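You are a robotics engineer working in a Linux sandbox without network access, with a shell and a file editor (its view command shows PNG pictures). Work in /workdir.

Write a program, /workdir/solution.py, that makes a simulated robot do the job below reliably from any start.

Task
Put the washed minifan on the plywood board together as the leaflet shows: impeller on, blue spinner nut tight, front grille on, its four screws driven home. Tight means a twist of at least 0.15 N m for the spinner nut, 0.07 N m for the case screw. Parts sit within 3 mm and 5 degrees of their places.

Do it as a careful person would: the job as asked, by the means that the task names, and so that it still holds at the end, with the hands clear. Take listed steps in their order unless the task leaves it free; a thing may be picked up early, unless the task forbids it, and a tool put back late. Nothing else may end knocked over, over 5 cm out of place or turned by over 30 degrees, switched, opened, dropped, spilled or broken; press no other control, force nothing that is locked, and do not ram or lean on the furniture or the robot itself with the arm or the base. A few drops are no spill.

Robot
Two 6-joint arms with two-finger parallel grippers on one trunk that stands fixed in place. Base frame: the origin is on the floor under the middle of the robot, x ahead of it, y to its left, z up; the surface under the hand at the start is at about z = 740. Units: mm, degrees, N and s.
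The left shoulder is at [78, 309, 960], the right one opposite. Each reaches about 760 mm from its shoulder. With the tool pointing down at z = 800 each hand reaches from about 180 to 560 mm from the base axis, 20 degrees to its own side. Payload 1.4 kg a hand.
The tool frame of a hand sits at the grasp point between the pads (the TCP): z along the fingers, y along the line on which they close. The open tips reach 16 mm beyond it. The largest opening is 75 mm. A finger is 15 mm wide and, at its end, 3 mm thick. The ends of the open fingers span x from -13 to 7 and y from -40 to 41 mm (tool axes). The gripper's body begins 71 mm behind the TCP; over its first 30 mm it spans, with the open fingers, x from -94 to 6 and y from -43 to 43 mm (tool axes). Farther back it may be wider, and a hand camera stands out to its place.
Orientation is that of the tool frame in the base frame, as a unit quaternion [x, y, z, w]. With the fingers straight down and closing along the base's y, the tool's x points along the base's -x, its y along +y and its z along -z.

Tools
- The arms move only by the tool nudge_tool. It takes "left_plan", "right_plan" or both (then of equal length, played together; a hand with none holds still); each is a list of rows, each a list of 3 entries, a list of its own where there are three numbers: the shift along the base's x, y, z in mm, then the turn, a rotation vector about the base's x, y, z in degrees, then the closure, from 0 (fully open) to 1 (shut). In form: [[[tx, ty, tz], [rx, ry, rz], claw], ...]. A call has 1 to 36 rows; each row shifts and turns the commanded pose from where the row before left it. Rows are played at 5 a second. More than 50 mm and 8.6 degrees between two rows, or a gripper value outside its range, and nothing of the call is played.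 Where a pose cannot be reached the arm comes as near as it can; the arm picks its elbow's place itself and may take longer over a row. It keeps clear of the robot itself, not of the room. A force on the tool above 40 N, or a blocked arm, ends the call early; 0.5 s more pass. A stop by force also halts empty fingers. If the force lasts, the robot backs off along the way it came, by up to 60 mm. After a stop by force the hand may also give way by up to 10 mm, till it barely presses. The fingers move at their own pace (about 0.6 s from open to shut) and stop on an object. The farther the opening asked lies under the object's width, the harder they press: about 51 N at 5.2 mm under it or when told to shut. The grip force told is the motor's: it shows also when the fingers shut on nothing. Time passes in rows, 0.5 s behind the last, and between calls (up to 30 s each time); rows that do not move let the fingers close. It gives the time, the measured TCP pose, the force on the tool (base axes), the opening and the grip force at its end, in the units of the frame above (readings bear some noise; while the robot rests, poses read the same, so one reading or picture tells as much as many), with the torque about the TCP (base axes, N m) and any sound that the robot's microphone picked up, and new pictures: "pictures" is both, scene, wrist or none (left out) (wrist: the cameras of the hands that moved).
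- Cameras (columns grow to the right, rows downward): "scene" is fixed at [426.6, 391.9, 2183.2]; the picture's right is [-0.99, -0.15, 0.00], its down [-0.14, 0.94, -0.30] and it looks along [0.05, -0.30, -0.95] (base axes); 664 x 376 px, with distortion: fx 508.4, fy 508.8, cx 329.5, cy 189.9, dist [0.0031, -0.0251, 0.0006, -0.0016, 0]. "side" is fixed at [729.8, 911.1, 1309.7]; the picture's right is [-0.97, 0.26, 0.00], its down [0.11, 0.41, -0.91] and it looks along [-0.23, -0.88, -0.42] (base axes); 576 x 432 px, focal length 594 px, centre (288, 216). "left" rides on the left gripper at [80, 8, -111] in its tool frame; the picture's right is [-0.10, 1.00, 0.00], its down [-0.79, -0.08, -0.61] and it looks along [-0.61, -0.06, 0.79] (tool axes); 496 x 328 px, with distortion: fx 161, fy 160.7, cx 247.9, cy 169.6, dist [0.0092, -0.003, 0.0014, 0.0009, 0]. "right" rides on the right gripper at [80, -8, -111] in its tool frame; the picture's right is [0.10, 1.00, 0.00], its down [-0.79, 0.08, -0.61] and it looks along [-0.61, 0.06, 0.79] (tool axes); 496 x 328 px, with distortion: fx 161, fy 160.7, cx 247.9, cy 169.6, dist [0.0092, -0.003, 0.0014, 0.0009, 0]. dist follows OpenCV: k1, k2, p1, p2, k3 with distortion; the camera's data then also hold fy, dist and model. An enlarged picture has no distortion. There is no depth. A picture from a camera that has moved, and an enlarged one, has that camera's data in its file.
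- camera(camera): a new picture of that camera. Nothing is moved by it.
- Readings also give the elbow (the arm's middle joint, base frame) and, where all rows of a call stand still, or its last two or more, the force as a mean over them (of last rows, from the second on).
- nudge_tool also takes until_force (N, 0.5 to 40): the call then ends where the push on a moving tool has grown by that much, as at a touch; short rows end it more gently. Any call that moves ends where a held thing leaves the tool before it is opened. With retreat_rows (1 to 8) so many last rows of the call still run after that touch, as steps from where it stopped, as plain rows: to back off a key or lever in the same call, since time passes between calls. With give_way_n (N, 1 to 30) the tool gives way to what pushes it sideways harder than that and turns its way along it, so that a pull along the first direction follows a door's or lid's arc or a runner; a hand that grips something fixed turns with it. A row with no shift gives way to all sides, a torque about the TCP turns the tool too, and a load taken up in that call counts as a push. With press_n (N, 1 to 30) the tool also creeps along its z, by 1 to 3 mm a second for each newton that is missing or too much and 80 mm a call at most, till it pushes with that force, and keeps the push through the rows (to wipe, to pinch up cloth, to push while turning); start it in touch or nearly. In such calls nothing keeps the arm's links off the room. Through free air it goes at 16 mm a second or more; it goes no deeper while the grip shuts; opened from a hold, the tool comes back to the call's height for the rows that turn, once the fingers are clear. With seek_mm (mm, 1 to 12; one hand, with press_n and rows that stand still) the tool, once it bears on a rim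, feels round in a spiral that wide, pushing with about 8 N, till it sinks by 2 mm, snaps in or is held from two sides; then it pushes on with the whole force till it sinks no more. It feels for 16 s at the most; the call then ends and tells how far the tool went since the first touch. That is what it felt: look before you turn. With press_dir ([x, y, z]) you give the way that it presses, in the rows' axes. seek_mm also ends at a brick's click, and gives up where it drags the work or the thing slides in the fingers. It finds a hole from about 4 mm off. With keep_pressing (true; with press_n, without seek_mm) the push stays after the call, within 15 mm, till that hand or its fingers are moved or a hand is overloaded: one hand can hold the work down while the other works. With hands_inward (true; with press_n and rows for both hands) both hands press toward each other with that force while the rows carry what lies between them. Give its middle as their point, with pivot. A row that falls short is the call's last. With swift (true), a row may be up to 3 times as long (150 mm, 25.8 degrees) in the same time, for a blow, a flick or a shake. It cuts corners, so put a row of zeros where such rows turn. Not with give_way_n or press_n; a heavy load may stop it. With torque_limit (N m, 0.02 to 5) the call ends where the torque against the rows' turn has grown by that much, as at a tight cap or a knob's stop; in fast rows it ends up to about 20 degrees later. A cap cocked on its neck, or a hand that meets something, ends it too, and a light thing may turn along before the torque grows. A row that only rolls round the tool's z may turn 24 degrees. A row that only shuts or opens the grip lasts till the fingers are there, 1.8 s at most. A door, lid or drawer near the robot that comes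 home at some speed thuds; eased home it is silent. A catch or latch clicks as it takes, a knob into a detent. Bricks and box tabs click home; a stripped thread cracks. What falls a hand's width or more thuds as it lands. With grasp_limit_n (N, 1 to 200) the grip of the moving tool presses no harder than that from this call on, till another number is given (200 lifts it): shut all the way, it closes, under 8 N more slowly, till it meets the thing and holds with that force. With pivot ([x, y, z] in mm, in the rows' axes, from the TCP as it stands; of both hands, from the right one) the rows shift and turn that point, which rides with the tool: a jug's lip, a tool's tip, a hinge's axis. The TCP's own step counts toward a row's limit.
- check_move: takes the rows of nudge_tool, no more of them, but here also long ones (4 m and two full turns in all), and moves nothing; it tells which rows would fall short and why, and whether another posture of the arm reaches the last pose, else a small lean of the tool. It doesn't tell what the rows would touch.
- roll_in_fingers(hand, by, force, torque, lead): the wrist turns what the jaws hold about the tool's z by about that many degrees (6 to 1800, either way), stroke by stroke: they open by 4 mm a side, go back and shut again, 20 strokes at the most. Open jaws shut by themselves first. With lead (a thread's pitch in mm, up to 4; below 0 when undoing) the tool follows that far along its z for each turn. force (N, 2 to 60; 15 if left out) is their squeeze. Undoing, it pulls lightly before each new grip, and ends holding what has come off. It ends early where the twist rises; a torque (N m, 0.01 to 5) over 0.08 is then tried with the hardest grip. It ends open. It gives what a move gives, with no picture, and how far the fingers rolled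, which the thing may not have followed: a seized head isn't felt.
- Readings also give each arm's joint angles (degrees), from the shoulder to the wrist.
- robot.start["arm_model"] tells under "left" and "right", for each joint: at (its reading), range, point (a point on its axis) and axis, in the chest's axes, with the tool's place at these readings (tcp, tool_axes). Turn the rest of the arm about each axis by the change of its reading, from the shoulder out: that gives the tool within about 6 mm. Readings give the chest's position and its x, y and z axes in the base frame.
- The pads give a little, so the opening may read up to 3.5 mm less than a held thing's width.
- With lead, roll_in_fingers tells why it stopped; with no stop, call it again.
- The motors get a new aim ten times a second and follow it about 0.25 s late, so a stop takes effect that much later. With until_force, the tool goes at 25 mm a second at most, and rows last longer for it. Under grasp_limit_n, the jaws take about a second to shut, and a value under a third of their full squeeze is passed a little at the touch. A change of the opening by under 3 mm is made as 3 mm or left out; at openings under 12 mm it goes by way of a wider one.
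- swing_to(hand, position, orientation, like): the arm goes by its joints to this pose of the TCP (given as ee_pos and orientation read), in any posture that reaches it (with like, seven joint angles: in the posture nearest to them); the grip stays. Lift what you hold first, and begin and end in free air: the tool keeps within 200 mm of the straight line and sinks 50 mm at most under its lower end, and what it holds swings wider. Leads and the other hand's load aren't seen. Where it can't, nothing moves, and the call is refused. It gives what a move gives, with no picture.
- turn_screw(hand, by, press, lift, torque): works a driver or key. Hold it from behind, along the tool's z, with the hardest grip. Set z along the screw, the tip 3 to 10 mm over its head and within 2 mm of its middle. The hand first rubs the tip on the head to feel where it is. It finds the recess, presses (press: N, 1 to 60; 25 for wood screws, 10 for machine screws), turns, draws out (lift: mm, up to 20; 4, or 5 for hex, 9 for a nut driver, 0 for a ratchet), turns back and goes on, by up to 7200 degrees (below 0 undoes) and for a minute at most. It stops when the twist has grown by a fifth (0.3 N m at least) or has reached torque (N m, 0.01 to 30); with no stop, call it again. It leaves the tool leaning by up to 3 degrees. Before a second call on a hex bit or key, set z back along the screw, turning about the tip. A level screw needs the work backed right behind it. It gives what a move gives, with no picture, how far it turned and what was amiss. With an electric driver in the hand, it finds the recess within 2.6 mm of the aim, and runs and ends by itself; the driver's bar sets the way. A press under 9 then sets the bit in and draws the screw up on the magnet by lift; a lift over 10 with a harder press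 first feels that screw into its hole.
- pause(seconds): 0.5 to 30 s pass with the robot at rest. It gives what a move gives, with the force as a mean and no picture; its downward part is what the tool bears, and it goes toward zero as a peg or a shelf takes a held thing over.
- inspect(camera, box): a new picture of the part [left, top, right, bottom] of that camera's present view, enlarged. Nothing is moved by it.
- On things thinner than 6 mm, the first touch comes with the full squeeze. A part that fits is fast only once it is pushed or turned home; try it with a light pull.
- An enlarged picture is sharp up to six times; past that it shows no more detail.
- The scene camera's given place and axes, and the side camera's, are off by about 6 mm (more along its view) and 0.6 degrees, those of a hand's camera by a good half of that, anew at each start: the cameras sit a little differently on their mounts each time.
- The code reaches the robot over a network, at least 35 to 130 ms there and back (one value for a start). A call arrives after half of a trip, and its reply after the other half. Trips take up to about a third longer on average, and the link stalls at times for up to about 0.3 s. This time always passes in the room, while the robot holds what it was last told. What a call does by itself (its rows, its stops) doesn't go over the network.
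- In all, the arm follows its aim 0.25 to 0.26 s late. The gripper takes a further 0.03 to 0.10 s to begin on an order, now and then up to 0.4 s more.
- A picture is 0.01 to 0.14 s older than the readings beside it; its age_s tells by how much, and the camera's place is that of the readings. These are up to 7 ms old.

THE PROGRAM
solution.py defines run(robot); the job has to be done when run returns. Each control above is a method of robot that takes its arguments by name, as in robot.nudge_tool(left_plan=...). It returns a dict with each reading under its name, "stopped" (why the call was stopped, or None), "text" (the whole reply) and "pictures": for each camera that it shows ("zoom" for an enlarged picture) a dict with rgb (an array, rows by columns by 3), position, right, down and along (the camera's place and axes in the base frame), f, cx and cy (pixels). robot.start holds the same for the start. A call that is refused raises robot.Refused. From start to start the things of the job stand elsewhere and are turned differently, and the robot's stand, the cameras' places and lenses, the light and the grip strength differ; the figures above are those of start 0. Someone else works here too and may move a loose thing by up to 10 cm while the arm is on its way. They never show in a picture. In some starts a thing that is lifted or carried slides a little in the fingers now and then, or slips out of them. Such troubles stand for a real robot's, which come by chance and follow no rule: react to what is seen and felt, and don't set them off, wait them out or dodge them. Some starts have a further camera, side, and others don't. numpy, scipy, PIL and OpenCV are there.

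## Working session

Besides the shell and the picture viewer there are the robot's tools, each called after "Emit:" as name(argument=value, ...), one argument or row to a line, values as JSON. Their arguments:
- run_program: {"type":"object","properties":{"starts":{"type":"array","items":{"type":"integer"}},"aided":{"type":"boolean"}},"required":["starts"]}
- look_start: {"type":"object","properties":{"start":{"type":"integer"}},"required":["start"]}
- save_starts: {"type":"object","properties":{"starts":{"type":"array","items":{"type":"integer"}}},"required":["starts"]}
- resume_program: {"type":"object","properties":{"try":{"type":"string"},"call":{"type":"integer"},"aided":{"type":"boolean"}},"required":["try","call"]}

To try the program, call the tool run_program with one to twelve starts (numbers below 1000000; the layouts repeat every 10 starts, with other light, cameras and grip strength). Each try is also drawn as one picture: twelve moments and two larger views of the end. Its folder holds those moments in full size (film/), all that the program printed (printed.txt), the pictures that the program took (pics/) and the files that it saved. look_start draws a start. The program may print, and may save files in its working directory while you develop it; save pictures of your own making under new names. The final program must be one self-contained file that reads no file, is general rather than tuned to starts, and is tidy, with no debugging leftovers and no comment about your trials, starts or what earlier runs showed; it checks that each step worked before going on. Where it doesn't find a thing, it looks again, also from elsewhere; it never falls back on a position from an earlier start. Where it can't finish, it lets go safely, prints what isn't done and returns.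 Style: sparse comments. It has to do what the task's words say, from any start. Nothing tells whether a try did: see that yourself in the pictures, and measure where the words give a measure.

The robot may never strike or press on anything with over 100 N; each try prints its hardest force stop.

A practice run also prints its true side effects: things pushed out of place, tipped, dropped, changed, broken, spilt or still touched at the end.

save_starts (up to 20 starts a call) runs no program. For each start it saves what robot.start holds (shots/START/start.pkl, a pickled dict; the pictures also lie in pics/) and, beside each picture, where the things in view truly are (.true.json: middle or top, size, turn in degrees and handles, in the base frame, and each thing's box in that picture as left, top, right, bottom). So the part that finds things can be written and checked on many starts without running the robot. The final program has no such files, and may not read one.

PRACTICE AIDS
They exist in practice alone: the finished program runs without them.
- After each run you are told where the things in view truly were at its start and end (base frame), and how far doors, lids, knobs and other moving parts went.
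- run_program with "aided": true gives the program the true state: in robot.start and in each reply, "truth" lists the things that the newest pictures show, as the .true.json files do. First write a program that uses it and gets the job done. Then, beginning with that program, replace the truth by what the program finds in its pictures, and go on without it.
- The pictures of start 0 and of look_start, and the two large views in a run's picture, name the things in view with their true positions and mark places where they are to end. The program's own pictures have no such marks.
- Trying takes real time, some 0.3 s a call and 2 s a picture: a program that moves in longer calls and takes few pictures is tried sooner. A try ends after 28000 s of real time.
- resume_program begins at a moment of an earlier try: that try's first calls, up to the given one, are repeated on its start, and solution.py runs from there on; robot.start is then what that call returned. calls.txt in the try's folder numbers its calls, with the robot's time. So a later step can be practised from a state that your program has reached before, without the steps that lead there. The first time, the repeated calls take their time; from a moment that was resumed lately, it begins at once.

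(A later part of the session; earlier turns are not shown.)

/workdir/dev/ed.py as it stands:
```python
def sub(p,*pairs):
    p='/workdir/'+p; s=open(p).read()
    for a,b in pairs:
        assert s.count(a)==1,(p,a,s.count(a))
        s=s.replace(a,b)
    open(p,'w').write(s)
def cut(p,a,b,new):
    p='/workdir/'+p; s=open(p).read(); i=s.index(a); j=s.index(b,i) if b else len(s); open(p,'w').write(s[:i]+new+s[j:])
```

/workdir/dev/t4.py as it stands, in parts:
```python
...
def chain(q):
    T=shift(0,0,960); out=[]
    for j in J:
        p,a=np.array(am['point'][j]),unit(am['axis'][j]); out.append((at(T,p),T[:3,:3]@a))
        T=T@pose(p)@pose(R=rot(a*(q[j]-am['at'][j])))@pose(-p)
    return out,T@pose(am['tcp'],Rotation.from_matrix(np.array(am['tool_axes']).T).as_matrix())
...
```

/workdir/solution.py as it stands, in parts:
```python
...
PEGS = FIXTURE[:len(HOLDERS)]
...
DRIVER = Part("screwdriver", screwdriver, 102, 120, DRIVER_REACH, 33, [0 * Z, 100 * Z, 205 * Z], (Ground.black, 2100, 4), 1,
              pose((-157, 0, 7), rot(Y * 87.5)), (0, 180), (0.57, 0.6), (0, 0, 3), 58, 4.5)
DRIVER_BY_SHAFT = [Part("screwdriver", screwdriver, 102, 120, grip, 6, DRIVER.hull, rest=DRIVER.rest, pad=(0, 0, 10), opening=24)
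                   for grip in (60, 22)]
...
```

```bash
cd /workdir && grep -n "gets_at" -n src/*.py && sed -n '/def gets_at/,/^def /p' src/i_drive.py
```

```text
src/i_drive.py:154:def gets_at(hand, part, grip):
src/i_drive.py:163:        grips = sorted((grip for grip in grips if gets_at(hand, part, grip(seen))), key=lambda grip: off_trunk(grip(seen)) < 30)
src/i_drive.py:178:        if cramped or hand.room(grip) <= 5 or not gets_at(hand, DRIVER, grip):
def gets_at(hand, part, grip):
    return hand.leeway([grip, shift(z=35) @ grip], part.opening, FIXTURE[len(PEGS):]) > 0 and comes_down(hand, grip)


def move_driver(hand, seen, places):
```

```bash
cd /workdir && cat src/i_drive.py | head -330
```

```text
# ---------------------------------------------------------------- driving
# The wrist cannot stand over the long driver, so the hand holds it from the side and swings round the screw.

HOVER, SCREW_PITCH, PUSH, SCREW_TWIST = 4.5, 0.7, 10, 0.22
STEPS = np.array([-45, -15, 15, 45])
DRIVING_GRIP = lying_grip(DRIVER, 180, DRIVER_LEAN - 90)


class Drive(Guided):
    """The screwdriver at work on one screw. Heights are the tip's over the head."""

    def __init__(self, hand, eye, hole, height):
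        super().__init__(hand, eye, DRIVER, hole, height)
        self.leads, self.top = np.full(len(STEPS), -0.5), self.spot.copy()

    def sight_tip(self):
        """From where the eye is: its ray, the top of the screw's head and the driver's pose, in the fan's frame."""
        shot = self.eye.shot(at(self.seen, self.hole + 60 * Z), 60)
        for wider in (1, 3):
            doubt = carried(wider ** 2 * spread(4, 4, 3, 2, 2, 0.1), shift(z=-DRIVER_REACH))
            fits = (Fit(shot, model, self.seen @ self.tip(), doubt, 18 * wider) for model in (driver_tip, slim_tip))
            tip = max(fits, key=lambda fit: fit.merit)
            if tip.score > 0.58:
                break
        shot.hide(at(tip.pose, [p + z * Z for p in circle(3.5) for z in (2, 40)]))
        top = Fit(shot, head_on_ear, self.seen @ pose(self.spot - SCREW * Z), spread(1.5, 1.5, 2, 0.5, 0.5, 0.1), 6)
        if top.score < 0.48 or tip.score < 0.55:
            return None
        top, tip, camera = (inv(self.seen) @ T for T in (top.pose, tip.pose, shot.camera))
        return unit(tip[:3, 3] - camera[:3, 3]), at(top, SCREW * Z), tip

    def aim(self):
        """Measures from two sides how the driver stands over the screw, and where the top of its head is."""
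        rays, tops, tips = zip(self.sight_from(FRONT_VIEWS), self.sight_from(SIDE_VIEWS))
        axis = unit(np.cross(*(np.cross(ray, T[:3, 2]) for ray, T in zip(rays, tips))))
        self.correct(rays, [T[:3, 3] - top for T, top in zip(tips, tops)], 20, axis * np.sign(axis[2]))
        self.top = crossing(rays, tops)

    def shifted(self):
        """Whether the driver has swung or slid so far in the fingers that it needs a new grip."""
        return (abs(offset(DRIVER.rest, DRIVING_GRIP(DRIVER.rest) @ self.held)[:3]) > (25, 25, 13)).any()

    def laying(self, place):
        """The wrist leans no farther than it did to take the driver, and the board swings that back in the fingers."""
        T = DRIVING_GRIP(place)
        T = pose(at(place, DRIVER.grip) - at(T @ self.held, DRIVER.grip)) @ T
        return min(T, super().laying(place), key=lambda T: T[2, 2])

    def descent(self):
        return [self.goal(HOVER + z, 45) for z in (5, 2, 0.5, 0)]

    def hover(self):
        """Brings the tip over the recess: the arm tells its height, and one picture the rest. False if that won't do."""
        for _ in range(4):
            ray, top, tip = self.sight_tip() or self.sight_from(SIDE_VIEWS)
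            if self.correct([ray], [tip[:3, 3] - top], (2, 1, 0.3)) > 3.5:
                break
            self.hand.catch_up(0.6)
            if norm(self.place()[:2]) < 1.4:
                return True
            self.hand.move(self.goal(HOVER + 5, 45), *self.descent())
        return False

    def pressed(self, T, share):
        return self.hand.pushing(T, self.held[:3, 3], -share * PUSH * Z)

    def seated(self, swing, share=1.0):
        lead = np.interp(swing, STEPS, self.leads) * unit(self.ahead(swing) - Z)
        return self.pressed(self.goal(-3 * share, swing, share * lead), share)

    def ease(self):
        """Learns from the tipping moment in the fingers how far to lead the tip, so that it is pushed straight down."""
        tipping = self.hand.moment @ self.hand.pose[:3, 1] + 0.03
        self.leads = np.clip(self.leads - 3 * tipping * (STEPS < self.swing() + 25), -7, 4)

    def land(self):
        """Sets the tip into the recess and presses on it. Returns how high it then stands."""
        self.hand.move(self.goal(2, 45), self.goal(0, 45), *(self.seated(45, share) for share in (0.1, 0.4, 1)))
        return self.place()[2]

    def turn(self, end, **how):
        self.hand.move(*arc(8, self.swing(), end, self.seated), pace=(30, 8.5), **how)
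        self.ease()

    def stroke(self):
        """A quarter turn in steps. True if the screw has come tight."""
        self.ease()
        for end in STEPS[-2::-1]:
            self.turn(end)
            if self.hand.twist > 0.13:
                return self.draw_tight(self.turn, SCREW_TWIST)
        return False

    def lift(self, *onward):
        """Draws the tip out of the recess and swings back."""
        swing, place = self.swing(), self.place()
        out = self.pressed(self.goal(0, swing, place), 0.4), self.goal(2, swing, place), self.goal(5, swing, place * (X + Y))
        self.hand.move(*out, *arc(19, swing - 1, 45, lambda a: self.goal(12, a)), *onward, pace=(50, 20), swift=True)

    def strokes(self, count):
        """Turns the screw on for as long as the tip lands as deep as before. True once it is tight."""
        self.hand.catch_up(1)
        self.hand.move(self.goal(12, 45), *self.descent(), grasp_limit_n=200)
        lowest, highest = -6.5, 1
        for left in reversed(range(count)):
            if not self.hover():
                break
            z = self.land()
            landed = lowest < z < highest
            tight = landed and self.stroke()
            self.spot[2] = max(self.spot[2] - landed * SCREW_PITCH / 4, HEAD_HOME)
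            if tight or not landed or not left:
                self.lift()
                return tight
            lowest, highest = z - 1.8, z + 1.3
            self.lift(*self.descent())
        self.hand.move(self.goal(12, 45))
        return False

    def idles(self):
        """Whether the screw has been turned and turned without going down."""
        return self.spot[2] <= HEAD_HOME and self.top[2] > HEAD_LOOSE - 0.5

    def run_down(self):
        """Drives the screw, with the driver measured anew every few strokes. True once it is tight and home."""
        self.hand.travel(self.goal(18, 45), -RIM_HEIGHT)
        self.aim()
        tight = 0
        for _ in range(14):
            tight = tight + 1 if self.strokes(8) else 0
            self.aim()
            if tight and self.top[2] < HEAD_HOME + 1.4 * tight:
                return True
            if tight > 1 or self.shifted() or self.idles():
                break
        return False


def take_driver(hand, part, seen, grip):
    """Takes the screwdriver up, and draws it out level if it has fallen under the fan's rim or ears."""
    points, ways = at(inv(hand.board) @ seen, np.linspace(0 * Z, DRIVER.hull[-1], 21)), [0 * Z]
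    low = points[points[:, 2] < -50]
    room = lambda way: min(np.hypot(*(low + way - p).T[:2]).min(initial=np.inf) - radius for p, radius, *_ in SOLIDS[len(PEGS):])
    while room(ways[-1]) < 25 and len(ways) < 12:
        ways.append(max(ways[-1] + circle(10), key=room))
    if not take(hand, part, seen, grip, 200):
        return False
    hand.move(*(kept_off_trunk(pose(hand.board[:3, :3] @ way) @ hand.pose) for way in ways[1:]), pace=(5, 4))
    return True


def gets_at(hand, part, grip):
    return hand.leeway([grip, shift(z=35) @ grip], part.opening, FIXTURE[len(PEGS):]) > 0 and comes_down(hand, grip)


def move_driver(hand, seen, places):
    """Moves the screwdriver to the first of the places to which a grip leads, or to one where it can be taken either way round."""
    crosswise = free_places(hand, DRIVER, inv(hand.board) @ seen, lying_grip(DRIVER, 0, 0), lying_grip(DRIVER, 180, 0))
    for part, choice in zip((DRIVER, *DRIVER_BY_SHAFT), tee(chain(places, crosswise), 3)):
        grips = [lying_grip(part, turn, lean) for lean in (0, 20, -10, 35, -20, 45) for turn in (0, 180)]
        grips = sorted((grip for grip in grips if gets_at(hand, part, grip(seen))), key=lambda grip: off_trunk(grip(seen)) < 30)
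        for place in choice if grips else ():
            for grip in (grip for grip in grips if comes_down(hand, hand.board @ place @ inv(seen) @ grip(seen))):
                if take_driver(hand, part, seen, grip):
                    hand.load.lay(place)
                return
    raise Failed("the screwdriver lies out of reach")


def fetch_driver(hand):
    """Takes the screwdriver firmly by the grip for driving, after laying it handier for that if need be."""
    for attempt in range(8):
        seen = search(hand, DRIVER)
        place, grip = inv(hand.board) @ seen, DRIVING_GRIP(seen)
        cramped = is_propped(place) or elbow_room(DRIVER, place) < -12 - 4 * attempt
        if cramped or hand.room(grip) <= 5 or not gets_at(hand, DRIVER, grip):
            move_driver(hand, seen, free_places(hand, DRIVER, place, DRIVING_GRIP))
        elif take_driver(hand, DRIVER, seen, DRIVING_GRIP):
            return
    raise Failed("the screwdriver could not be picked up")


def drive_screw(hand, eye, hole):
    """Drives one screw, with a new grip on the driver where the old one fails. A screw that does not bite is set anew."""
    height = HEAD_LOOSE
    for _ in range(7):
        if not hand.load:
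            fetch_driver(hand)
        hand.load = drive = Drive(hand, eye, hole, height)
        with suppress(Failed):
            if drive.run_down():
                return eye.park()
        eye.park()
        drive.lay()
        height = drive.spot[2]
        if drive.idles():
            height = HEAD_LOOSE
            reset_screw(hand, eye, hole, drive.top)
    raise Failed("a screw does not go home")


def drive_screws(hand, eye):
    for hole in HOLES[[2, 0, 3, 1]]:
        drive_screw(hand, eye, hole)


def return_driver(hand):
    """Lays the screwdriver where it was first taken from."""
    home = hand.homes.get(DRIVER.name)
    for _ in range(4):
        if home is None:
            return
        seen = search(hand, DRIVER)
        miss = inv(hand.board @ home) @ seen
        if norm(at(miss, DRIVER.middle) - DRIVER.middle) < 18 and between(miss[:3, 2], Z) < 12:
            return
        move_driver(hand, seen, [home])
    raise Failed("the screwdriver is not back in its place")
```

```bash
cd /workdir && cat dev/t143.py | head -60; (time OMP_NUM_THREADS=1 timeout 100 python3 dev/t143.py "[4]" 2>&1 | tail -20)
```

```text
import sys
exec(open('/workdir/dev/mock.py').read().split("if __name__")[0])
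_td=take_driver; used=[]
def take_driver(hand,part,seen,grip): used.append(int(part.grip[2])); return _td(hand,part,seen,grip)
def driver_anyhow(shot,board): return Fit(shot,screwdriver,W.where(W.dr),spread(1,1))
for n in eval(sys.argv[1]):
    W=World(n); L,R=Hand(W,'left'),Hand(W,'right'); draw_board(L,R); R.fan=grille; W.gr.on='fan'; W.gr.T=np.eye(4); R.homes[DRIVER.name]=W.dr.T
    print('board',W.board[:3,3],heading(W.board[:3,0]))
    for tip,end in [((218,23,-84),(72,-66,27)),((232,44,-84),(96,-62,27)),((96,-75,12),(280,-54,-77)),((270,0,-84),(95,0,28)),((92,10,15),(275,10,-77)),((90,70,12),(265,20,-77)),((240,-60,-84),(80,10,28)),((60,-130,10),(55,72,36)),((270,78,-84),(90,-18,-75)),((152,-100,-84),(234,87,-75)),((288,80,-84),(179,-92,-75))]:
        d=np.subtract(end,tip); W.dr.T=pose(tip)@spin(heading(d))@pose(R=rot(Y*between(d,Z))); used.clear(); t=W.t; c=time.time()
        try: fetch_driver(R); out='%3.0f s'%(W.t-t)
        except Failed as e: out=str(e)
        W.dr.hand=None; W.held['right']=None; R.load=None
        print('  tip',tip,'end',end,used,out,'cpu %.0f'%(time.time()-c),flush=True)
board [498.5 -29.3 841. ] -131.2314253565755
  tip (218, 23, -84) end (72, -66, 27) [60, 157]  50 s cpu 1
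  tip (232, 44, -84) end (96, -62, 27) [157, 157]  50 s cpu 1
  tip (96, -75, 12) end (280, -54, -77) [157, 157]  51 s cpu 1
  tip (270, 0, -84) end (95, 0, 28) [157, 157]  50 s cpu 1
  tip (92, 10, 15) end (275, 10, -77) [157, 157]  51 s cpu 1
  tip (90, 70, 12) end (265, 20, -77) [157, 157]  53 s cpu 1
  tip (240, -60, -84) end (80, 10, 28) [157, 157]  48 s cpu 1
  tip (60, -130, 10) end (55, 72, 36) [157, 157]  51 s cpu 1
  tip (270, 78, -84) end (90, -18, -75) [157, 157]  56 s cpu 1
  tip (152, -100, -84) end (234, 87, -75) [157, 157]  53 s cpu 1
  tip (288, 80, -84) end (179, -92, -75) [157, 157]  51 s cpu 1
real	0m15.845s
user	0m15.718s
sys	0m0.152s
```

```bash
cd /workdir && python3 - <<'E'
exec(open('dev/ed.py').read())
sub('src/i_drive.py',("FIXTURE[len(PEGS):]) > 0 and","FIXTURE[len(PEGS):]) > 4 and"))
E
cat src/*.py > solution.py
(OMP_NUM_THREADS=1 timeout 100 python3 dev/t143.py "[4]" 2>&1 | tail -12) &
(OMP_NUM_THREADS=1 timeout 200 python3 dev/mock.py "[7]" 2>&1 | tail -5) &
wait; python3 -m py_compile solution.py; wc -l solution.py; grep -n "print(" solution.py
```

```text
board [498.5 -29.3 841. ] -131.2314253565755
  tip (218, 23, -84) end (72, -66, 27) [60, 157]  50 s cpu 1
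  tip (232, 44, -84) end (96, -62, 27) [60, 157]  55 s cpu 1
  tip (96, -75, 12) end (280, -54, -77) [157, 157]  51 s cpu 1
  tip (270, 0, -84) end (95, 0, 28) [157, 157]  49 s cpu 1
  tip (92, 10, 15) end (275, 10, -77) [157, 157]  51 s cpu 1
  tip (90, 70, 12) end (265, 20, -77) [157, 157]  53 s cpu 1
  tip (240, -60, -84) end (80, 10, 28) [60, 157]  50 s cpu 1
  tip (60, -130, 10) end (55, 72, 36) [] the screwdriver lies out of reach cpu 0
  tip (270, 78, -84) end (90, -18, -75) [60, 157]  57 s cpu 1
  tip (152, -100, -84) end (234, 87, -75) [157, 157]  53 s cpu 1
  tip (288, 80, -84) end (179, -92, -75) [157, 157]  51 s cpu 1
== start 7
board in reach 43; impeller on 82; spinner nut tight 286; grille on 323; screws in 479; screws driven home 1831; left hand empty 1831; left hand clear 1833; right hand empty 1849; board back 1913; screwdriver back 1920; right hand clear 1923; 
  sim 1923 s, 1351 calls, 298 pics, cpu 32 board [-1.4  1.4  0.   0.   0.   0. ] driver [-0.1 -1.4 -1.4] [-41.0, -11.0, 0.0, -80.0, -8.5, -8.5, -8.5, -8.5]
2130 solution.py
2120:            print(f"Not done: {name} ({trouble}).")
2122:        print(f"Done: {name}.")
2128:        print(f"Not done: {name}.")
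```

```bash
cd /workdir && grep -n "itertools" src/*.py && python3 - <<'E'
exec(open('dev/ed.py').read())
sub('src/i_drive.py',
("def gets_at(hand, part, grip):","def gets_at(hand, part, grip, gap=4):"),
("FIXTURE[len(PEGS):]) > 4 and","FIXTURE[len(PEGS):]) > gap and"),
("    for part, choice in zip((DRIVER, *DRIVER_BY_SHAFT), tee(chain(places, crosswise), 3)):","    for (gap, part), choice in zip(product((4, 0), (DRIVER, *DRIVER_BY_SHAFT)), tee(chain(places, crosswise), 6)):"),
("if gets_at(hand, part, grip(seen))), key","if gets_at(hand, part, grip(seen), gap)), key"))
E
grep -n "DRIVER_BY_SHAFT =" src/*.py; grep -n "\bproduct\b" src/*.py; awk '{ if (length($0)>m) m=length($0) } END {print m}' solution.py
```

```text
src/a_geom.py:2:from itertools import chain, cycle, islice, product, tee
src/f_loose.py:28:DRIVER_BY_SHAFT = [Part("screwdriver", screwdriver, 102, 120, grip, 6, DRIVER.hull, rest=DRIVER.rest, pad=(0, 0, 10), opening=24)
src/a_geom.py:2:from itertools import chain, cycle, islice, product, tee
src/f_loose.py:114:        share = lambda image, ys, zs: sample(image, shot.pixel(spots + at(T, list(product([0], ys, zs))))).mean(1)
src/h_screws.py:147:    found = [screw_near(hand, np.array([x + dx, y + dy, -RIM_HEIGHT]), 80) for dx, dy in product((-80, 0, 80), repeat=2)]
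src/h_screws.py:173:    for yaw, lean in product(heading(seen[:3, 2]) + np.arange(0, 360, 15), (-30, -15, 0, 15, 32, 48)):
src/i_drive.py:161:    for (gap, part), choice in zip(product((4, 0), (DRIVER, *DRIVER_BY_SHAFT)), tee(chain(places, crosswise), 6)):
136
```

```bash
cd /workdir && sed -n 28,30p src/f_loose.py; cat src/*.py > solution.py
(OMP_NUM_THREADS=1 timeout 100 python3 dev/t143.py "[4]" 2>&1 | tail -12) &
(OMP_NUM_THREADS=1 timeout 200 python3 dev/mock.py "[7]" 2>&1 | tail -5) &
wait; python3 -m py_compile solution.py; python3 -m pyflakes solution.py 2>/dev/null | head; wc -l solution.py
```

```text
DRIVER_BY_SHAFT = [Part("screwdriver", screwdriver, 102, 120, grip, 6, DRIVER.hull, rest=DRIVER.rest, pad=(0, 0, 10), opening=24)
                   for grip in (60, 22)]
# The height and slope of the driver's handle: on the board, with the tip on the fan, with the handle on it, all on it.
board [498.5 -29.3 841. ] -131.2314253565755
  tip (218, 23, -84) end (72, -66, 27) [60, 157]  50 s cpu 1
  tip (232, 44, -84) end (96, -62, 27) [60, 157]  55 s cpu 1
  tip (96, -75, 12) end (280, -54, -77) [157, 157]  51 s cpu 1
  tip (270, 0, -84) end (95, 0, 28) [157, 157]  49 s cpu 1
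  tip (92, 10, 15) end (275, 10, -77) [157, 157]  51 s cpu 1
  tip (90, 70, 12) end (265, 20, -77) [157, 157]  53 s cpu 1
  tip (240, -60, -84) end (80, 10, 28) [60, 157]  50 s cpu 1
  tip (60, -130, 10) end (55, 72, 36) [157, 157]  51 s cpu 1
  tip (270, 78, -84) end (90, -18, -75) [60, 157]  58 s cpu 1
  tip (152, -100, -84) end (234, 87, -75) [157, 157]  53 s cpu 1
  tip (288, 80, -84) end (179, -92, -75) [157, 157]  51 s cpu 1
== start 7
board in reach 43; impeller on 82; spinner nut tight 286; grille on 323; screws in 479; screws driven home 1831; left hand empty 1831; left hand clear 1833; right hand empty 1849; board back 1913; screwdriver back 1920; right hand clear 1923; 
  sim 1923 s, 1351 calls, 298 pics, cpu 35 board [-1.4  1.4  0.   0.   0.   0. ] driver [-0.1 -1.4 -1.4] [-41.0, -11.0, 0.0, -80.0, -8.5, -8.5, -8.5, -8.5]
2130 solution.py
```

Emit:
run_program(
  starts=[160,161,162,163,164,165,166,167,168,169],
)

```text
start 160: the program ran to its end; ended at 2295 s after 1653 calls; force stops 0; side effects: none; picture: runs/057_start160/film.png
truly, at the start (base frame, mm): fan impeller middle [490.0, -245.0, 769.0], turned -139.0 degrees; front grille middle [790.0, 112.0, 773.0], turned -139.0 degrees; spinner nut middle [606.0, 134.0, 763.0], turned -139.0 degrees; case screw middle [418.0, -108.0, 773.0], turned -139.0 degrees; case screw middle [386.0, -70.0, 773.0], turned -139.0 degrees; case screw middle [384.0, -138.0, 773.0], turned -139.0 degrees; case screw middle [352.0, -100.0, 773.0], turned -139.0 degrees; cross screwdriver middle [353.0, -263.0, 769.0], turned -49.0 degrees; motor cage middle [606.0, -58.0, 797.0], turned -139.0 degrees; perfume box middle [140.0, -479.0, 758.0], turned -142.0 degrees; fan board middle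 [600.0, -51.0, 780.0], turned -139.0 degrees
truly, at the end (base frame, mm): fan impeller middle [611.0, -47.0, 815.0], turned -51.0 degrees; front grille middle [611.0, -47.0, 853.0], turned -140.0 degrees; spinner nut middle [611.0, -47.0, 839.0], turned -122.0 degrees; case screw middle [718.0, -56.0, 842.0], turned 165.0 degrees; case screw middle [621.0, 61.0, 842.0], turned 141.0 degrees; case screw middle [602.0, -154.0, 842.0], turned 119.0 degrees; case screw middle [504.0, -37.0, 842.0], turned 133.0 degrees; hair oil box middle [196.0, -543.0, 757.0], turned -137.0 degrees; serum box middle [251.0, -608.0, 755.0], turned -136.0 degrees; perfume box middle [140.0, -479.0, 758.0], turned -142.0 degrees; cross screwdriver middle [366.0, -254.0, 769.0], turned -52.0 degrees; mascara box middle [307.0, -672.0, 751.0], turned -134.0 degrees; night cream box middle [105.0, -621.0, 760.0], turned -132.0 degrees; powder box middle [160.0, -686.0, 751.0], turned -145.0 degrees; soap box middle [49.0, -557.0, 754.0], turned -135.0 degrees; lipstick box middle [215.0, -750.0, 752.0], turned -143.0 degrees
Done: board in reach.
Done: impeller on.
Done: spinner nut tight.
Done: grille on.
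Done: screws in.
Done: screws driven home.
Done: left hand empty.
Done: left hand clear.
Done: right hand empty.
Done: board back.
Done: screwdriver back.
Done: right hand clear.

start 161: the program ran to its end; ended at 2125 s after 1548 calls; force stops 0; side effects: none; picture: runs/057_start161/film.png
truly, at the start (base frame, mm): fan impeller middle [491.0, -222.0, 769.0], turned -138.0 degrees; front grille middle [784.0, 140.0, 773.0], turned -138.0 degrees; spinner nut middle [580.0, 155.0, 763.0], turned 47.0 degrees; case screw middle [417.0, -87.0, 773.0], turned -138.0 degrees; case screw middle [384.0, -49.0, 773.0], turned -138.0 degrees; case screw middle [384.0, -117.0, 773.0], turned -138.0 degrees; case screw middle [350.0, -79.0, 773.0], turned -138.0 degrees; cross screwdriver middle [355.0, -242.0, 769.0], turned -48.0 degrees; motor cage middle [603.0, -33.0, 797.0], turned -138.0 degrees; fan board middle [598.0, -26.0, 780.0], turned -138.0 degrees; perfume box middle [146.0, -462.0, 758.0], turned -141.0 degrees
truly, at the end (base frame, mm): fan impeller middle [588.0, -25.0, 815.0], turned -120.0 degrees; front grille middle [588.0, -25.0, 853.0], turned -137.0 degrees; spinner nut middle [588.0, -25.0, 839.0], turned 67.0 degrees; case screw middle [695.0, -29.0, 842.0], turned 162.0 degrees; case screw middle [593.0, 83.0, 842.0], turned 143.0 degrees; case screw middle [583.0, -132.0, 842.0], turned 159.0 degrees; case screw middle [481.0, -20.0, 842.0], turned 134.0 degrees; hair oil box middle [203.0, -526.0, 757.0], turned -136.0 degrees; serum box middle [260.0, -589.0, 755.0], turned -135.0 degrees; perfume box middle [146.0, -462.0, 758.0], turned -141.0 degrees; cross screwdriver middle [349.0, -246.0, 769.0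], turned -47.0 degrees; mascara box middle [316.0, -652.0, 751.0], turned -133.0 degrees; night cream box middle [113.0, -605.0, 760.0], turned -131.0 degrees; powder box middle [170.0, -669.0, 751.0], turned -144.0 degrees; soap box middle [57.0, -542.0, 754.0], turned -134.0 degrees; lipstick box middle [227.0, -732.0, 752.0], turned -142.0 degrees
Done: board in reach.
Done: impeller on.
Done: spinner nut tight.
Done: grille on.
Done: screws in.
Done: screws driven home.
Done: left hand empty.
Done: left hand clear.
Done: right hand empty.
Done: board back.
Done: screwdriver back.
Done: right hand clear.

start 162: the program ran to its end; ended at 1973 s after 1429 calls; force stops 0; side effects: none; picture: runs/057_start162/film.png
truly, at the start (base frame, mm): fan impeller middle [661.0, -109.0, 769.0], turned -76.0 degrees; front grille middle [480.0, 321.0, 773.0], turned -76.0 degrees; spinner nut middle [377.0, 149.0, 763.0], turned -9.0 degrees; case screw middle [507.0, -110.0, 773.0], turned -76.0 degrees; case screw middle [458.0, -122.0, 773.0], turned -76.0 degrees; case screw middle [517.0, -154.0, 773.0], turned -76.0 degrees; case screw middle [469.0, -166.0, 773.0], turned -76.0 degrees; motor cage middle [547.0, 80.0, 797.0], turned -76.0 degrees; fan board middle [539.0, 78.0, 780.0], turned -76.0 degrees; cross screwdriver middle [615.0, -238.0, 769.0], turned 14.0 degrees
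truly, at the end (base frame, mm): fan impeller middle [536.0, 71.0, 815.0], turned -39.0 degrees; front grille middle [536.0, 70.0, 853.0], turned -77.0 degrees; spinner nut middle [536.0, 70.0, 839.0], turned 31.0 degrees; case screw middle [593.0, 161.0, 842.0], turned -118.0 degrees; case screw middle [445.0, 128.0, 842.0], turned -108.0 degrees; case screw middle [627.0, 13.0, 842.0], turned -136.0 degrees; case screw middle [478.0, -21.0, 842.0], turned -122.0 degrees; cross screwdriver middle [609.0, -244.0, 769.0], turned 14.0 degrees
Done: board in reach.
Done: impeller on.
Done: spinner nut tight.
Done: grille on.
Done: screws in.
Done: screws driven home.
Done: left hand empty.
Done: left hand clear.
Done: right hand empty.
Done: board back.
Done: screwdriver back.
Done: right hand clear.

start 163: the program ran to its end; ended at 2786 s after 2006 calls; force stops 1, the hardest at 40 N; side effects: none; picture: runs/057_start163/film.png
truly, at the start (base frame, mm): fan impeller middle [656.0, -106.0, 769.0], turned -95.0 degrees; front grille middle [625.0, 359.0, 773.0], turned -95.0 degrees; spinner nut middle [477.0, 247.0, 763.0], turned -95.0 degrees; case screw middle [460.0, -52.0, 773.0], turned -95.0 degrees; case screw middle [506.0, -102.0, 773.0], turned -95.0 degrees; case screw middle [456.0, -97.0, 773.0], turned -95.0 degrees; cross screwdriver middle [570.0, -214.0, 769.0], turned -5.0 degrees
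truly, at the end (base frame, mm): fan impeller middle [610.0, 120.0, 815.0], turned -63.0 degrees; front grille middle [610.0, 120.0, 853.0], turned -95.0 degrees; spinner nut middle [610.0, 119.0, 839.0], turned -67.0 degrees; case screw middle [528.0, 50.0, 842.0], turned -131.0 degrees; perfume box middle [566.0, -517.0, 758.0], turned -98.0 degrees; soap box middle [555.0, -636.0, 754.0], turned -91.0 degrees; cross screwdriver middle [581.0, -201.0, 767.0], turned -1.0 degrees; hair oil box middle [651.0, -525.0, 757.0], turned -93.0 degrees
truly, parts that move: brown carton left bottom flap turns from 90 (shut) to 0 (open) degrees: 0 at the start, 0 to 0 on the way, 0 at the end
Done: board in reach.
Done: impeller on.
Done: spinner nut tight.
Done: grille on.
Done: screws in.
Done: screws driven home.
Done: left hand empty.
Done: left hand clear.
Done: right hand empty.
Done: board back.
Done: screwdriver back.
Done: right hand clear.

start 164: the program ran to its end; ended at 2510 s after 1735 calls; force stops 0; side effects: none; picture: runs/057_start164/film.png
truly, at the start (base frame, mm): fan impeller middle [525.0, -180.0, 769.0], turned -135.0 degrees; front grille middle [796.0, 199.0, 773.0], turned -135.0 degrees; spinner nut middle [618.0, 223.0, 763.0], turned -77.0 degrees; cross screwdriver middle [390.0, -209.0, 769.0], turned -45.0 degrees; motor cage middle [626.0, 16.0, 797.0], turned -135.0 degrees; perfume box middle [195.0, -441.0, 758.0], turned -138.0 degrees; fan board middle [620.0, 22.0, 780.0], turned -135.0 degrees
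truly, at the end (base frame, mm): fan impeller middle [618.0, 23.0, 815.0], turned -112.0 degrees; front grille middle [618.0, 22.0, 853.0], turned -134.0 degrees; spinner nut middle [617.0, 23.0, 839.0], turned -61.0 degrees; case screw middle [619.0, -85.0, 842.0], turned 126.0 degrees; hair oil box middle [255.0, -501.0, 757.0], turned -133.0 degrees; serum box middle [316.0, -560.0, 755.0], turned -132.0 degrees; perfume box middle [195.0, -441.0, 758.0], turned -138.0 degrees; mascara box middle [376.0, -620.0, 751.0], turned -130.0 degrees; night cream box middle [171.0, -586.0, 760.0], turned -128.0 degrees; powder box middle [231.0, -646.0, 751.0], turned -141.0 degrees; soap box middle [111.0, -526.0, 754.0], turned -131.0 degrees; cross screwdriver middle [395.0, -211.0, 769.0], turned -44.0 degrees; lipstick box middle [291.0, -706.0, 752.0], turned -139.0 degrees; brown carton left wall middle [69.0, -724.0, 749.0], turned to 2.0 degrees (shut 90.0, open 0.0)
truly, parts that move: brown carton left wall turns from 90 (shut) to 0 (open) degrees: 2 at the start, 2 to 2 on the way, 2 at the end
Done: board in reach.
Done: impeller on.
Done: spinner nut tight.
Done: grille on.
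Done: screws in.
Done: screws driven home.
Done: left hand empty.
Done: left hand clear.
Done: right hand empty.
Done: board back.
Done: screwdriver back.
Done: right hand clear.

start 165: the program ran to its end; ended at 2266 s after 1636 calls; force stops 0; side effects: none; picture: runs/057_start165/film.png
truly, at the start (base frame, mm): fan impeller middle [497.0, -250.0, 769.0], turned -139.0 degrees; front grille middle [771.0, 85.0, 773.0], turned -140.0 degrees; spinner nut middle [611.0, 130.0, 763.0], turned -139.0 degrees; case screw middle [425.0, -114.0, 773.0], turned -139.0 degrees; case screw middle [391.0, -143.0, 773.0], turned -139.0 degrees; case screw middle [358.0, -105.0, 773.0], turned -139.0 degrees; cross screwdriver middle [361.0, -268.0, 769.0], turned -49.0 degrees; motor cage middle [612.0, -62.0, 797.0], turned -139.0 degrees; fan board middle [607.0, -56.0, 780.0], turned -139.0 degrees; perfume box middle [149.0, -485.0, 758.0], turned -142.0 degrees
truly, at the end (base frame, mm): fan impeller middle [614.0, -54.0, 815.0], turned 174.0 degrees; front grille middle [615.0, -54.0, 853.0], turned -140.0 degrees; spinner nut middle [614.0, -54.0, 839.0], turned -123.0 degrees; case screw middle [721.0, -63.0, 842.0], turned 155.0 degrees; case screw middle [507.0, -45.0, 842.0], turned 132.0 degrees; hair oil box middle [204.0, -549.0, 757.0], turned -137.0 degrees; perfume box middle [149.0, -485.0, 758.0], turned -142.0 degrees; serum box middle [260.0, -613.0, 755.0], turned -136.0 degrees; cross screwdriver middle [369.0, -266.0, 769.0], turned -51.0 degrees; mascara box middle [316.0, -678.0, 751.0], turned -134.0 degrees; night cream box middle [114.0, -628.0, 760.0], turned -132.0 degrees; soap box middle [58.0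, -563.0, 754.0], turned -135.0 degrees; powder box middle [169.0, -692.0, 751.0], turned -145.0 degrees; lipstick box middle [225.0, -756.0, 752.0], turned -143.0 degrees
Done: board in reach.
Done: impeller on.
Done: spinner nut tight.
Done: grille on.
Done: screws in.
Done: screws driven home.
Done: left hand empty.
Done: left hand clear.
Done: right hand empty.
Done: board back.
Done: screwdriver back.
Done: right hand clear.

start 166: the program ran to its end; ended at 2578 s after 1965 calls; force stops 0; side effects: none; picture: runs/057_start166/film.png
truly, at the start (base frame, mm): fan impeller middle [627.0, -197.0, 769.0], turned -105.0 degrees; front grille middle [671.0, 267.0, 773.0], turned -105.0 degrees; spinner nut middle [507.0, 181.0, 763.0], turned -105.0 degrees; perfume box middle [472.0, -587.0, 758.0], turned -108.0 degrees; soap box middle [442.0, -703.0, 754.0], turned -101.0 degrees; cross screwdriver middle [525.0, -289.0, 769.0], turned -15.0 degrees; hair oil box middle [554.0, -609.0, 757.0], turned -103.0 degrees
truly, at the end (base frame, mm): fan impeller middle [596.0, 30.0, 815.0], turned 108.0 degrees; front grille middle [597.0, 30.0, 853.0], turned -103.0 degrees; spinner nut middle [597.0, 30.0, 839.0], turned -76.0 degrees; case screw middle [506.0, -27.0, 842.0], turned 113.0 degrees; perfume box middle [472.0, -587.0, 758.0], turned -108.0 degrees; cross screwdriver middle [528.0, -285.0, 769.0], turned -12.0 degrees; soap box middle [442.0, -703.0, 754.0], turned -101.0 degrees; hair oil box middle [554.0, -609.0, 757.0], turned -103.0 degrees; night cream box middle [524.0, -725.0, 760.0], turned -98.0 degrees; serum box middle [637.0, -631.0, 755.0], turned -102.0 degrees
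Done: board in reach.
Done: impeller on.
Done: spinner nut tight.
Done: grille on.
Done: screws in.
Done: screws driven home.
Done: left hand empty.
Done: left hand clear.
Done: right hand empty.
Done: board back.
Done: screwdriver back.
Done: right hand clear.

start 167: the program ran to its end; ended at 2024 s after 1418 calls; force stops 0; side effects: none; picture: runs/057_start167/film.png
truly, at the start (base frame, mm): fan impeller middle [614.0, -230.0, 769.0], turned -101.0 degrees; front grille middle [630.0, 236.0, 773.0], turned -101.0 degrees; spinner nut middle [465.0, 151.0, 763.0], turned -26.0 degrees; case screw middle [474.0, -167.0, 773.0], turned -101.0 degrees; case screw middle [425.0, -157.0, 773.0], turned -101.0 degrees; case screw middle [465.0, -211.0, 773.0], turned -101.0 degrees; case screw middle [416.0, -201.0, 773.0], turned -101.0 degrees; perfume box middle [484.0, -629.0, 758.0], turned -104.0 degrees; cross screwdriver middle [518.0, -328.0, 769.0], turned -11.0 degrees; soap box middle [461.0, -747.0, 754.0], turned -97.0 degrees; hair oil box middle [567.0, -646.0, 757.0], turned -99.0 degrees
truly, at the end (base frame, mm): fan impeller middle [590.0, -4.0, 815.0], turned -71.0 degrees; front grille middle [590.0, -4.0, 853.0], turned -101.0 degrees; spinner nut middle [589.0, -4.0, 839.0], turned -7.0 degrees; case screw middle [529.0, 85.0, 842.0], turned -151.0 degrees; case screw middle [500.0, -64.0, 842.0], turned -136.0 degrees; cross screwdriver middle [530.0, -322.0, 769.0], turned -10.0 degrees; perfume box middle [484.0, -629.0, 758.0], turned -104.0 degrees; hair oil box middle [567.0, -646.0, 757.0], turned -99.0 degrees; soap box middle [461.0, -747.0, 754.0], turned -97.0 degrees
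Done: board in reach.
Done: impeller on.
Done: spinner nut tight.
Done: grille on.
Done: screws in.
Done: screws driven home.
Done: left hand empty.
Done: left hand clear.
Done: right hand empty.
Done: board back.
Done: screwdriver back.
Done: right hand clear.

start 168: the program ran to its end; ended at 2213 s after 1599 calls; force stops 0; side effects: none; picture: runs/057_start168/film.png
truly, at the start (base frame, mm): fan impeller middle [494.0, -202.0, 769.0], turned -137.0 degrees; front grille middle [806.0, 162.0, 773.0], turned -61.0 degrees; spinner nut middle [596.0, 181.0, 763.0], turned -137.0 degrees; case screw middle [418.0, -68.0, 773.0], turned -137.0 degrees; case screw middle [384.0, -32.0, 773.0], turned -137.0 degrees; case screw middle [385.0, -99.0, 773.0], turned -137.0 degrees; case screw middle [351.0, -62.0, 773.0], turned -137.0 degrees; cross screwdriver middle [359.0, -225.0, 769.0], turned -47.0 degrees; motor cage middle [603.0, -11.0, 797.0], turned -137.0 degrees; fan board middle [598.0, -4.0, 780.0], turned -137.0 degrees; perfume box middle [155.0, -449.0, 758.0], turned -140.0 degrees
truly, at the end (base frame, mm): fan impeller middle [588.0, -4.0, 815.0], turned -116.0 degrees; front grille middle [588.0, -5.0, 853.0], turned -47.0 degrees; spinner nut middle [588.0, -5.0, 839.0], turned -120.0 degrees; case screw middle [585.0, -112.0, 842.0], turned 120.0 degrees; case screw middle [480.0, -2.0, 842.0], turned 135.0 degrees; hair oil box middle [212.0, -511.0, 757.0], turned -135.0 degrees; serum box middle [270.0, -573.0, 755.0], turned -134.0 degrees; perfume box middle [155.0, -449.0, 758.0], turned -140.0 degrees; mascara box middle [328.0, -636.0, 751.0], turned -132.0 degrees; cross screwdriver middle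 [354.0, -228.0, 769.0], turned -46.0 degrees; night cream box middle [124.0, -593.0, 760.0], turned -130.0 degrees; powder box middle [182.0, -655.0, 751.0], turned -143.0 degrees; soap box middle [67.0, -530.0, 754.0], turned -133.0 degrees; lipstick box middle [240.0, -717.0, 752.0], turned -141.0 degrees
Done: board in reach.
Done: impeller on.
Done: spinner nut tight.
Done: grille on.
Done: screws in.
Done: screws driven home.
Done: left hand empty.
Done: left hand clear.
Done: right hand empty.
Done: board back.
Done: screwdriver back.
Done: right hand clear.

start 169: the program ran to its end; ended at 2308 s after 1586 calls; force stops 0; side effects: none; picture: runs/057_start169/film.png
truly, at the start (base frame, mm): fan impeller middle [668.0, -205.0, 769.0], turned -99.0 degrees; front grille middle [664.0, 261.0, 773.0], turned -99.0 degrees; spinner nut middle [510.0, 159.0, 763.0], turned -99.0 degrees; case screw middle [525.0, -147.0, 773.0], turned -99.0 degrees; case screw middle [475.0, -139.0, 773.0], turned -99.0 degrees; case screw middle [518.0, -192.0, 773.0], turned -99.0 degrees; case screw middle [468.0, -184.0, 773.0], turned -99.0 degrees; cross screwdriver middle [576.0, -307.0, 769.0], turned -9.0 degrees; motor cage middle [634.0, 13.0, 797.0], turned -99.0 degrees
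truly, at the end (base frame, mm): fan impeller middle [640.0, 18.0, 815.0], turned -73.0 degrees; front grille middle [640.0, 18.0, 853.0], turned -101.0 degrees; spinner nut middle [640.0, 18.0, 839.0], turned -74.0 degrees; case screw middle [701.0, -71.0, 842.0], turned -149.0 degrees; case screw middle [551.0, -43.0, 842.0], turned -141.0 degrees; perfume box middle [554.0, -609.0, 758.0], turned -102.0 degrees; cross screwdriver middle [582.0, -300.0, 769.0], turned -11.0 degrees; soap box middle [535.0, -728.0, 754.0], turned -95.0 degrees; hair oil box middle [638.0, -622.0, 757.0], turned -97.0 degrees
Done: board in reach.
Done: impeller on.
Done: spinner nut tight.
Done: grille on.
Done: screws in.
Done: screws driven home.
Done: left hand empty.
Done: left hand clear.
Done: right hand empty.
Done: board back.
Done: screwdriver back.
Done: right hand clear.
```

```bash
cd /workdir; cat dev/pl.py; echo ------; cat dev/pm.py; echo ------; ls runs/057_start163 runs/057_start163/film; ls runs/057_start163/pics | wc -l; ls runs/057_start163/pics | tail -12; grep -n -i "stop" runs/057_start163/calls.txt | head -20; head -5 runs/057_start163/calls.txt | cut -c1-250; cmp solution.py runs/057_start163/solution.py && echo same
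```

```text
# list zoom pictures of an unlogged run: number, time, side, camera place, f
import sys,glob,json,numpy as np
def pics(run):
    calls=[l.split() for l in open(f'/workdir/runs/{run}/calls.txt')]; ins=[(int(c[0]),float(c[1])) for c in calls if c[3]=='inspect']
    fs=sorted(glob.glob(f'/workdir/runs/{run}/pics/*_zoom.json'),key=lambda f:int(f.split('/')[-1].split('_')[0]))
    return [(f,c,t,json.load(open(f))) for f,(c,t) in zip(fs,ins)],len(fs),len(ins)
if __name__=='__main__':
    P,a,b=pics(sys.argv[1]); print(a,b)
    for f,c,t,j in P:
        if float(sys.argv[2])<=t<=float(sys.argv[3]): print(f.split('/')[-1][:-10],c,t,[round(x) for x in j['position']],round(j['f']),end=' | ')
------
# montage of numbered zoom pictures: run cols scale crop n1 n2 ...
import sys,cv2,numpy as np
run,cols,sc,crop=sys.argv[1],int(sys.argv[2]),float(sys.argv[3]),float(sys.argv[4]); ims=[]
for n in sys.argv[5:]:
    r,n=(n.split(':') if ':' in n else (run,n))
    im=cv2.imread(f'/workdir/runs/{r}/pics/{int(n):03d}_zoom.png'); im=cv2.resize(im,(496,328)); h,w=im.shape[:2]
    if crop<1: im=im[int(h/2*(1-crop)):int(h/2*(1+crop)),int(w/2-h/2*crop):int(w/2+h/2*crop)]
    im=cv2.resize(im,None,fx=sc,fy=sc,interpolation=cv2.INTER_CUBIC if sc>1 else cv2.INTER_AREA); cv2.putText(im,n,(3,14),0,.5,(0,0,255),2); ims.append(im)
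while len(ims)%cols: ims.append(ims[0]*0)
cv2.imwrite('/workdir/v/a.png',np.vstack([np.hstack(ims[i:i+cols]) for i in range(0,len(ims),cols)]))
------
runs/057_start163:
calls.txt
film
film.png
pics
printed.txt
solution.py

runs/057_start163/film:
00_0s.png
01_76s.png
02_129s.png
03_261s.png
04_499s.png
05_692s.png
06_953s.png
07_1176s.png
08_1607s.png
09_2200s.png
10_2443s.png
11_2786s.png
1102
985_zoom.json
985_zoom.png
986_zoom.json
986_zoom.png
989_zoom.json
989_zoom.png
990_zoom.json
990_zoom.png
997_zoom.json
997_zoom.png
998_zoom.json
998_zoom.png
1 2.4 s nudge_tool
2 5.0 s nudge_tool
3 5.1 s inspect
4 10.8 s nudge_tool
5 10.9 s inspect
same
```

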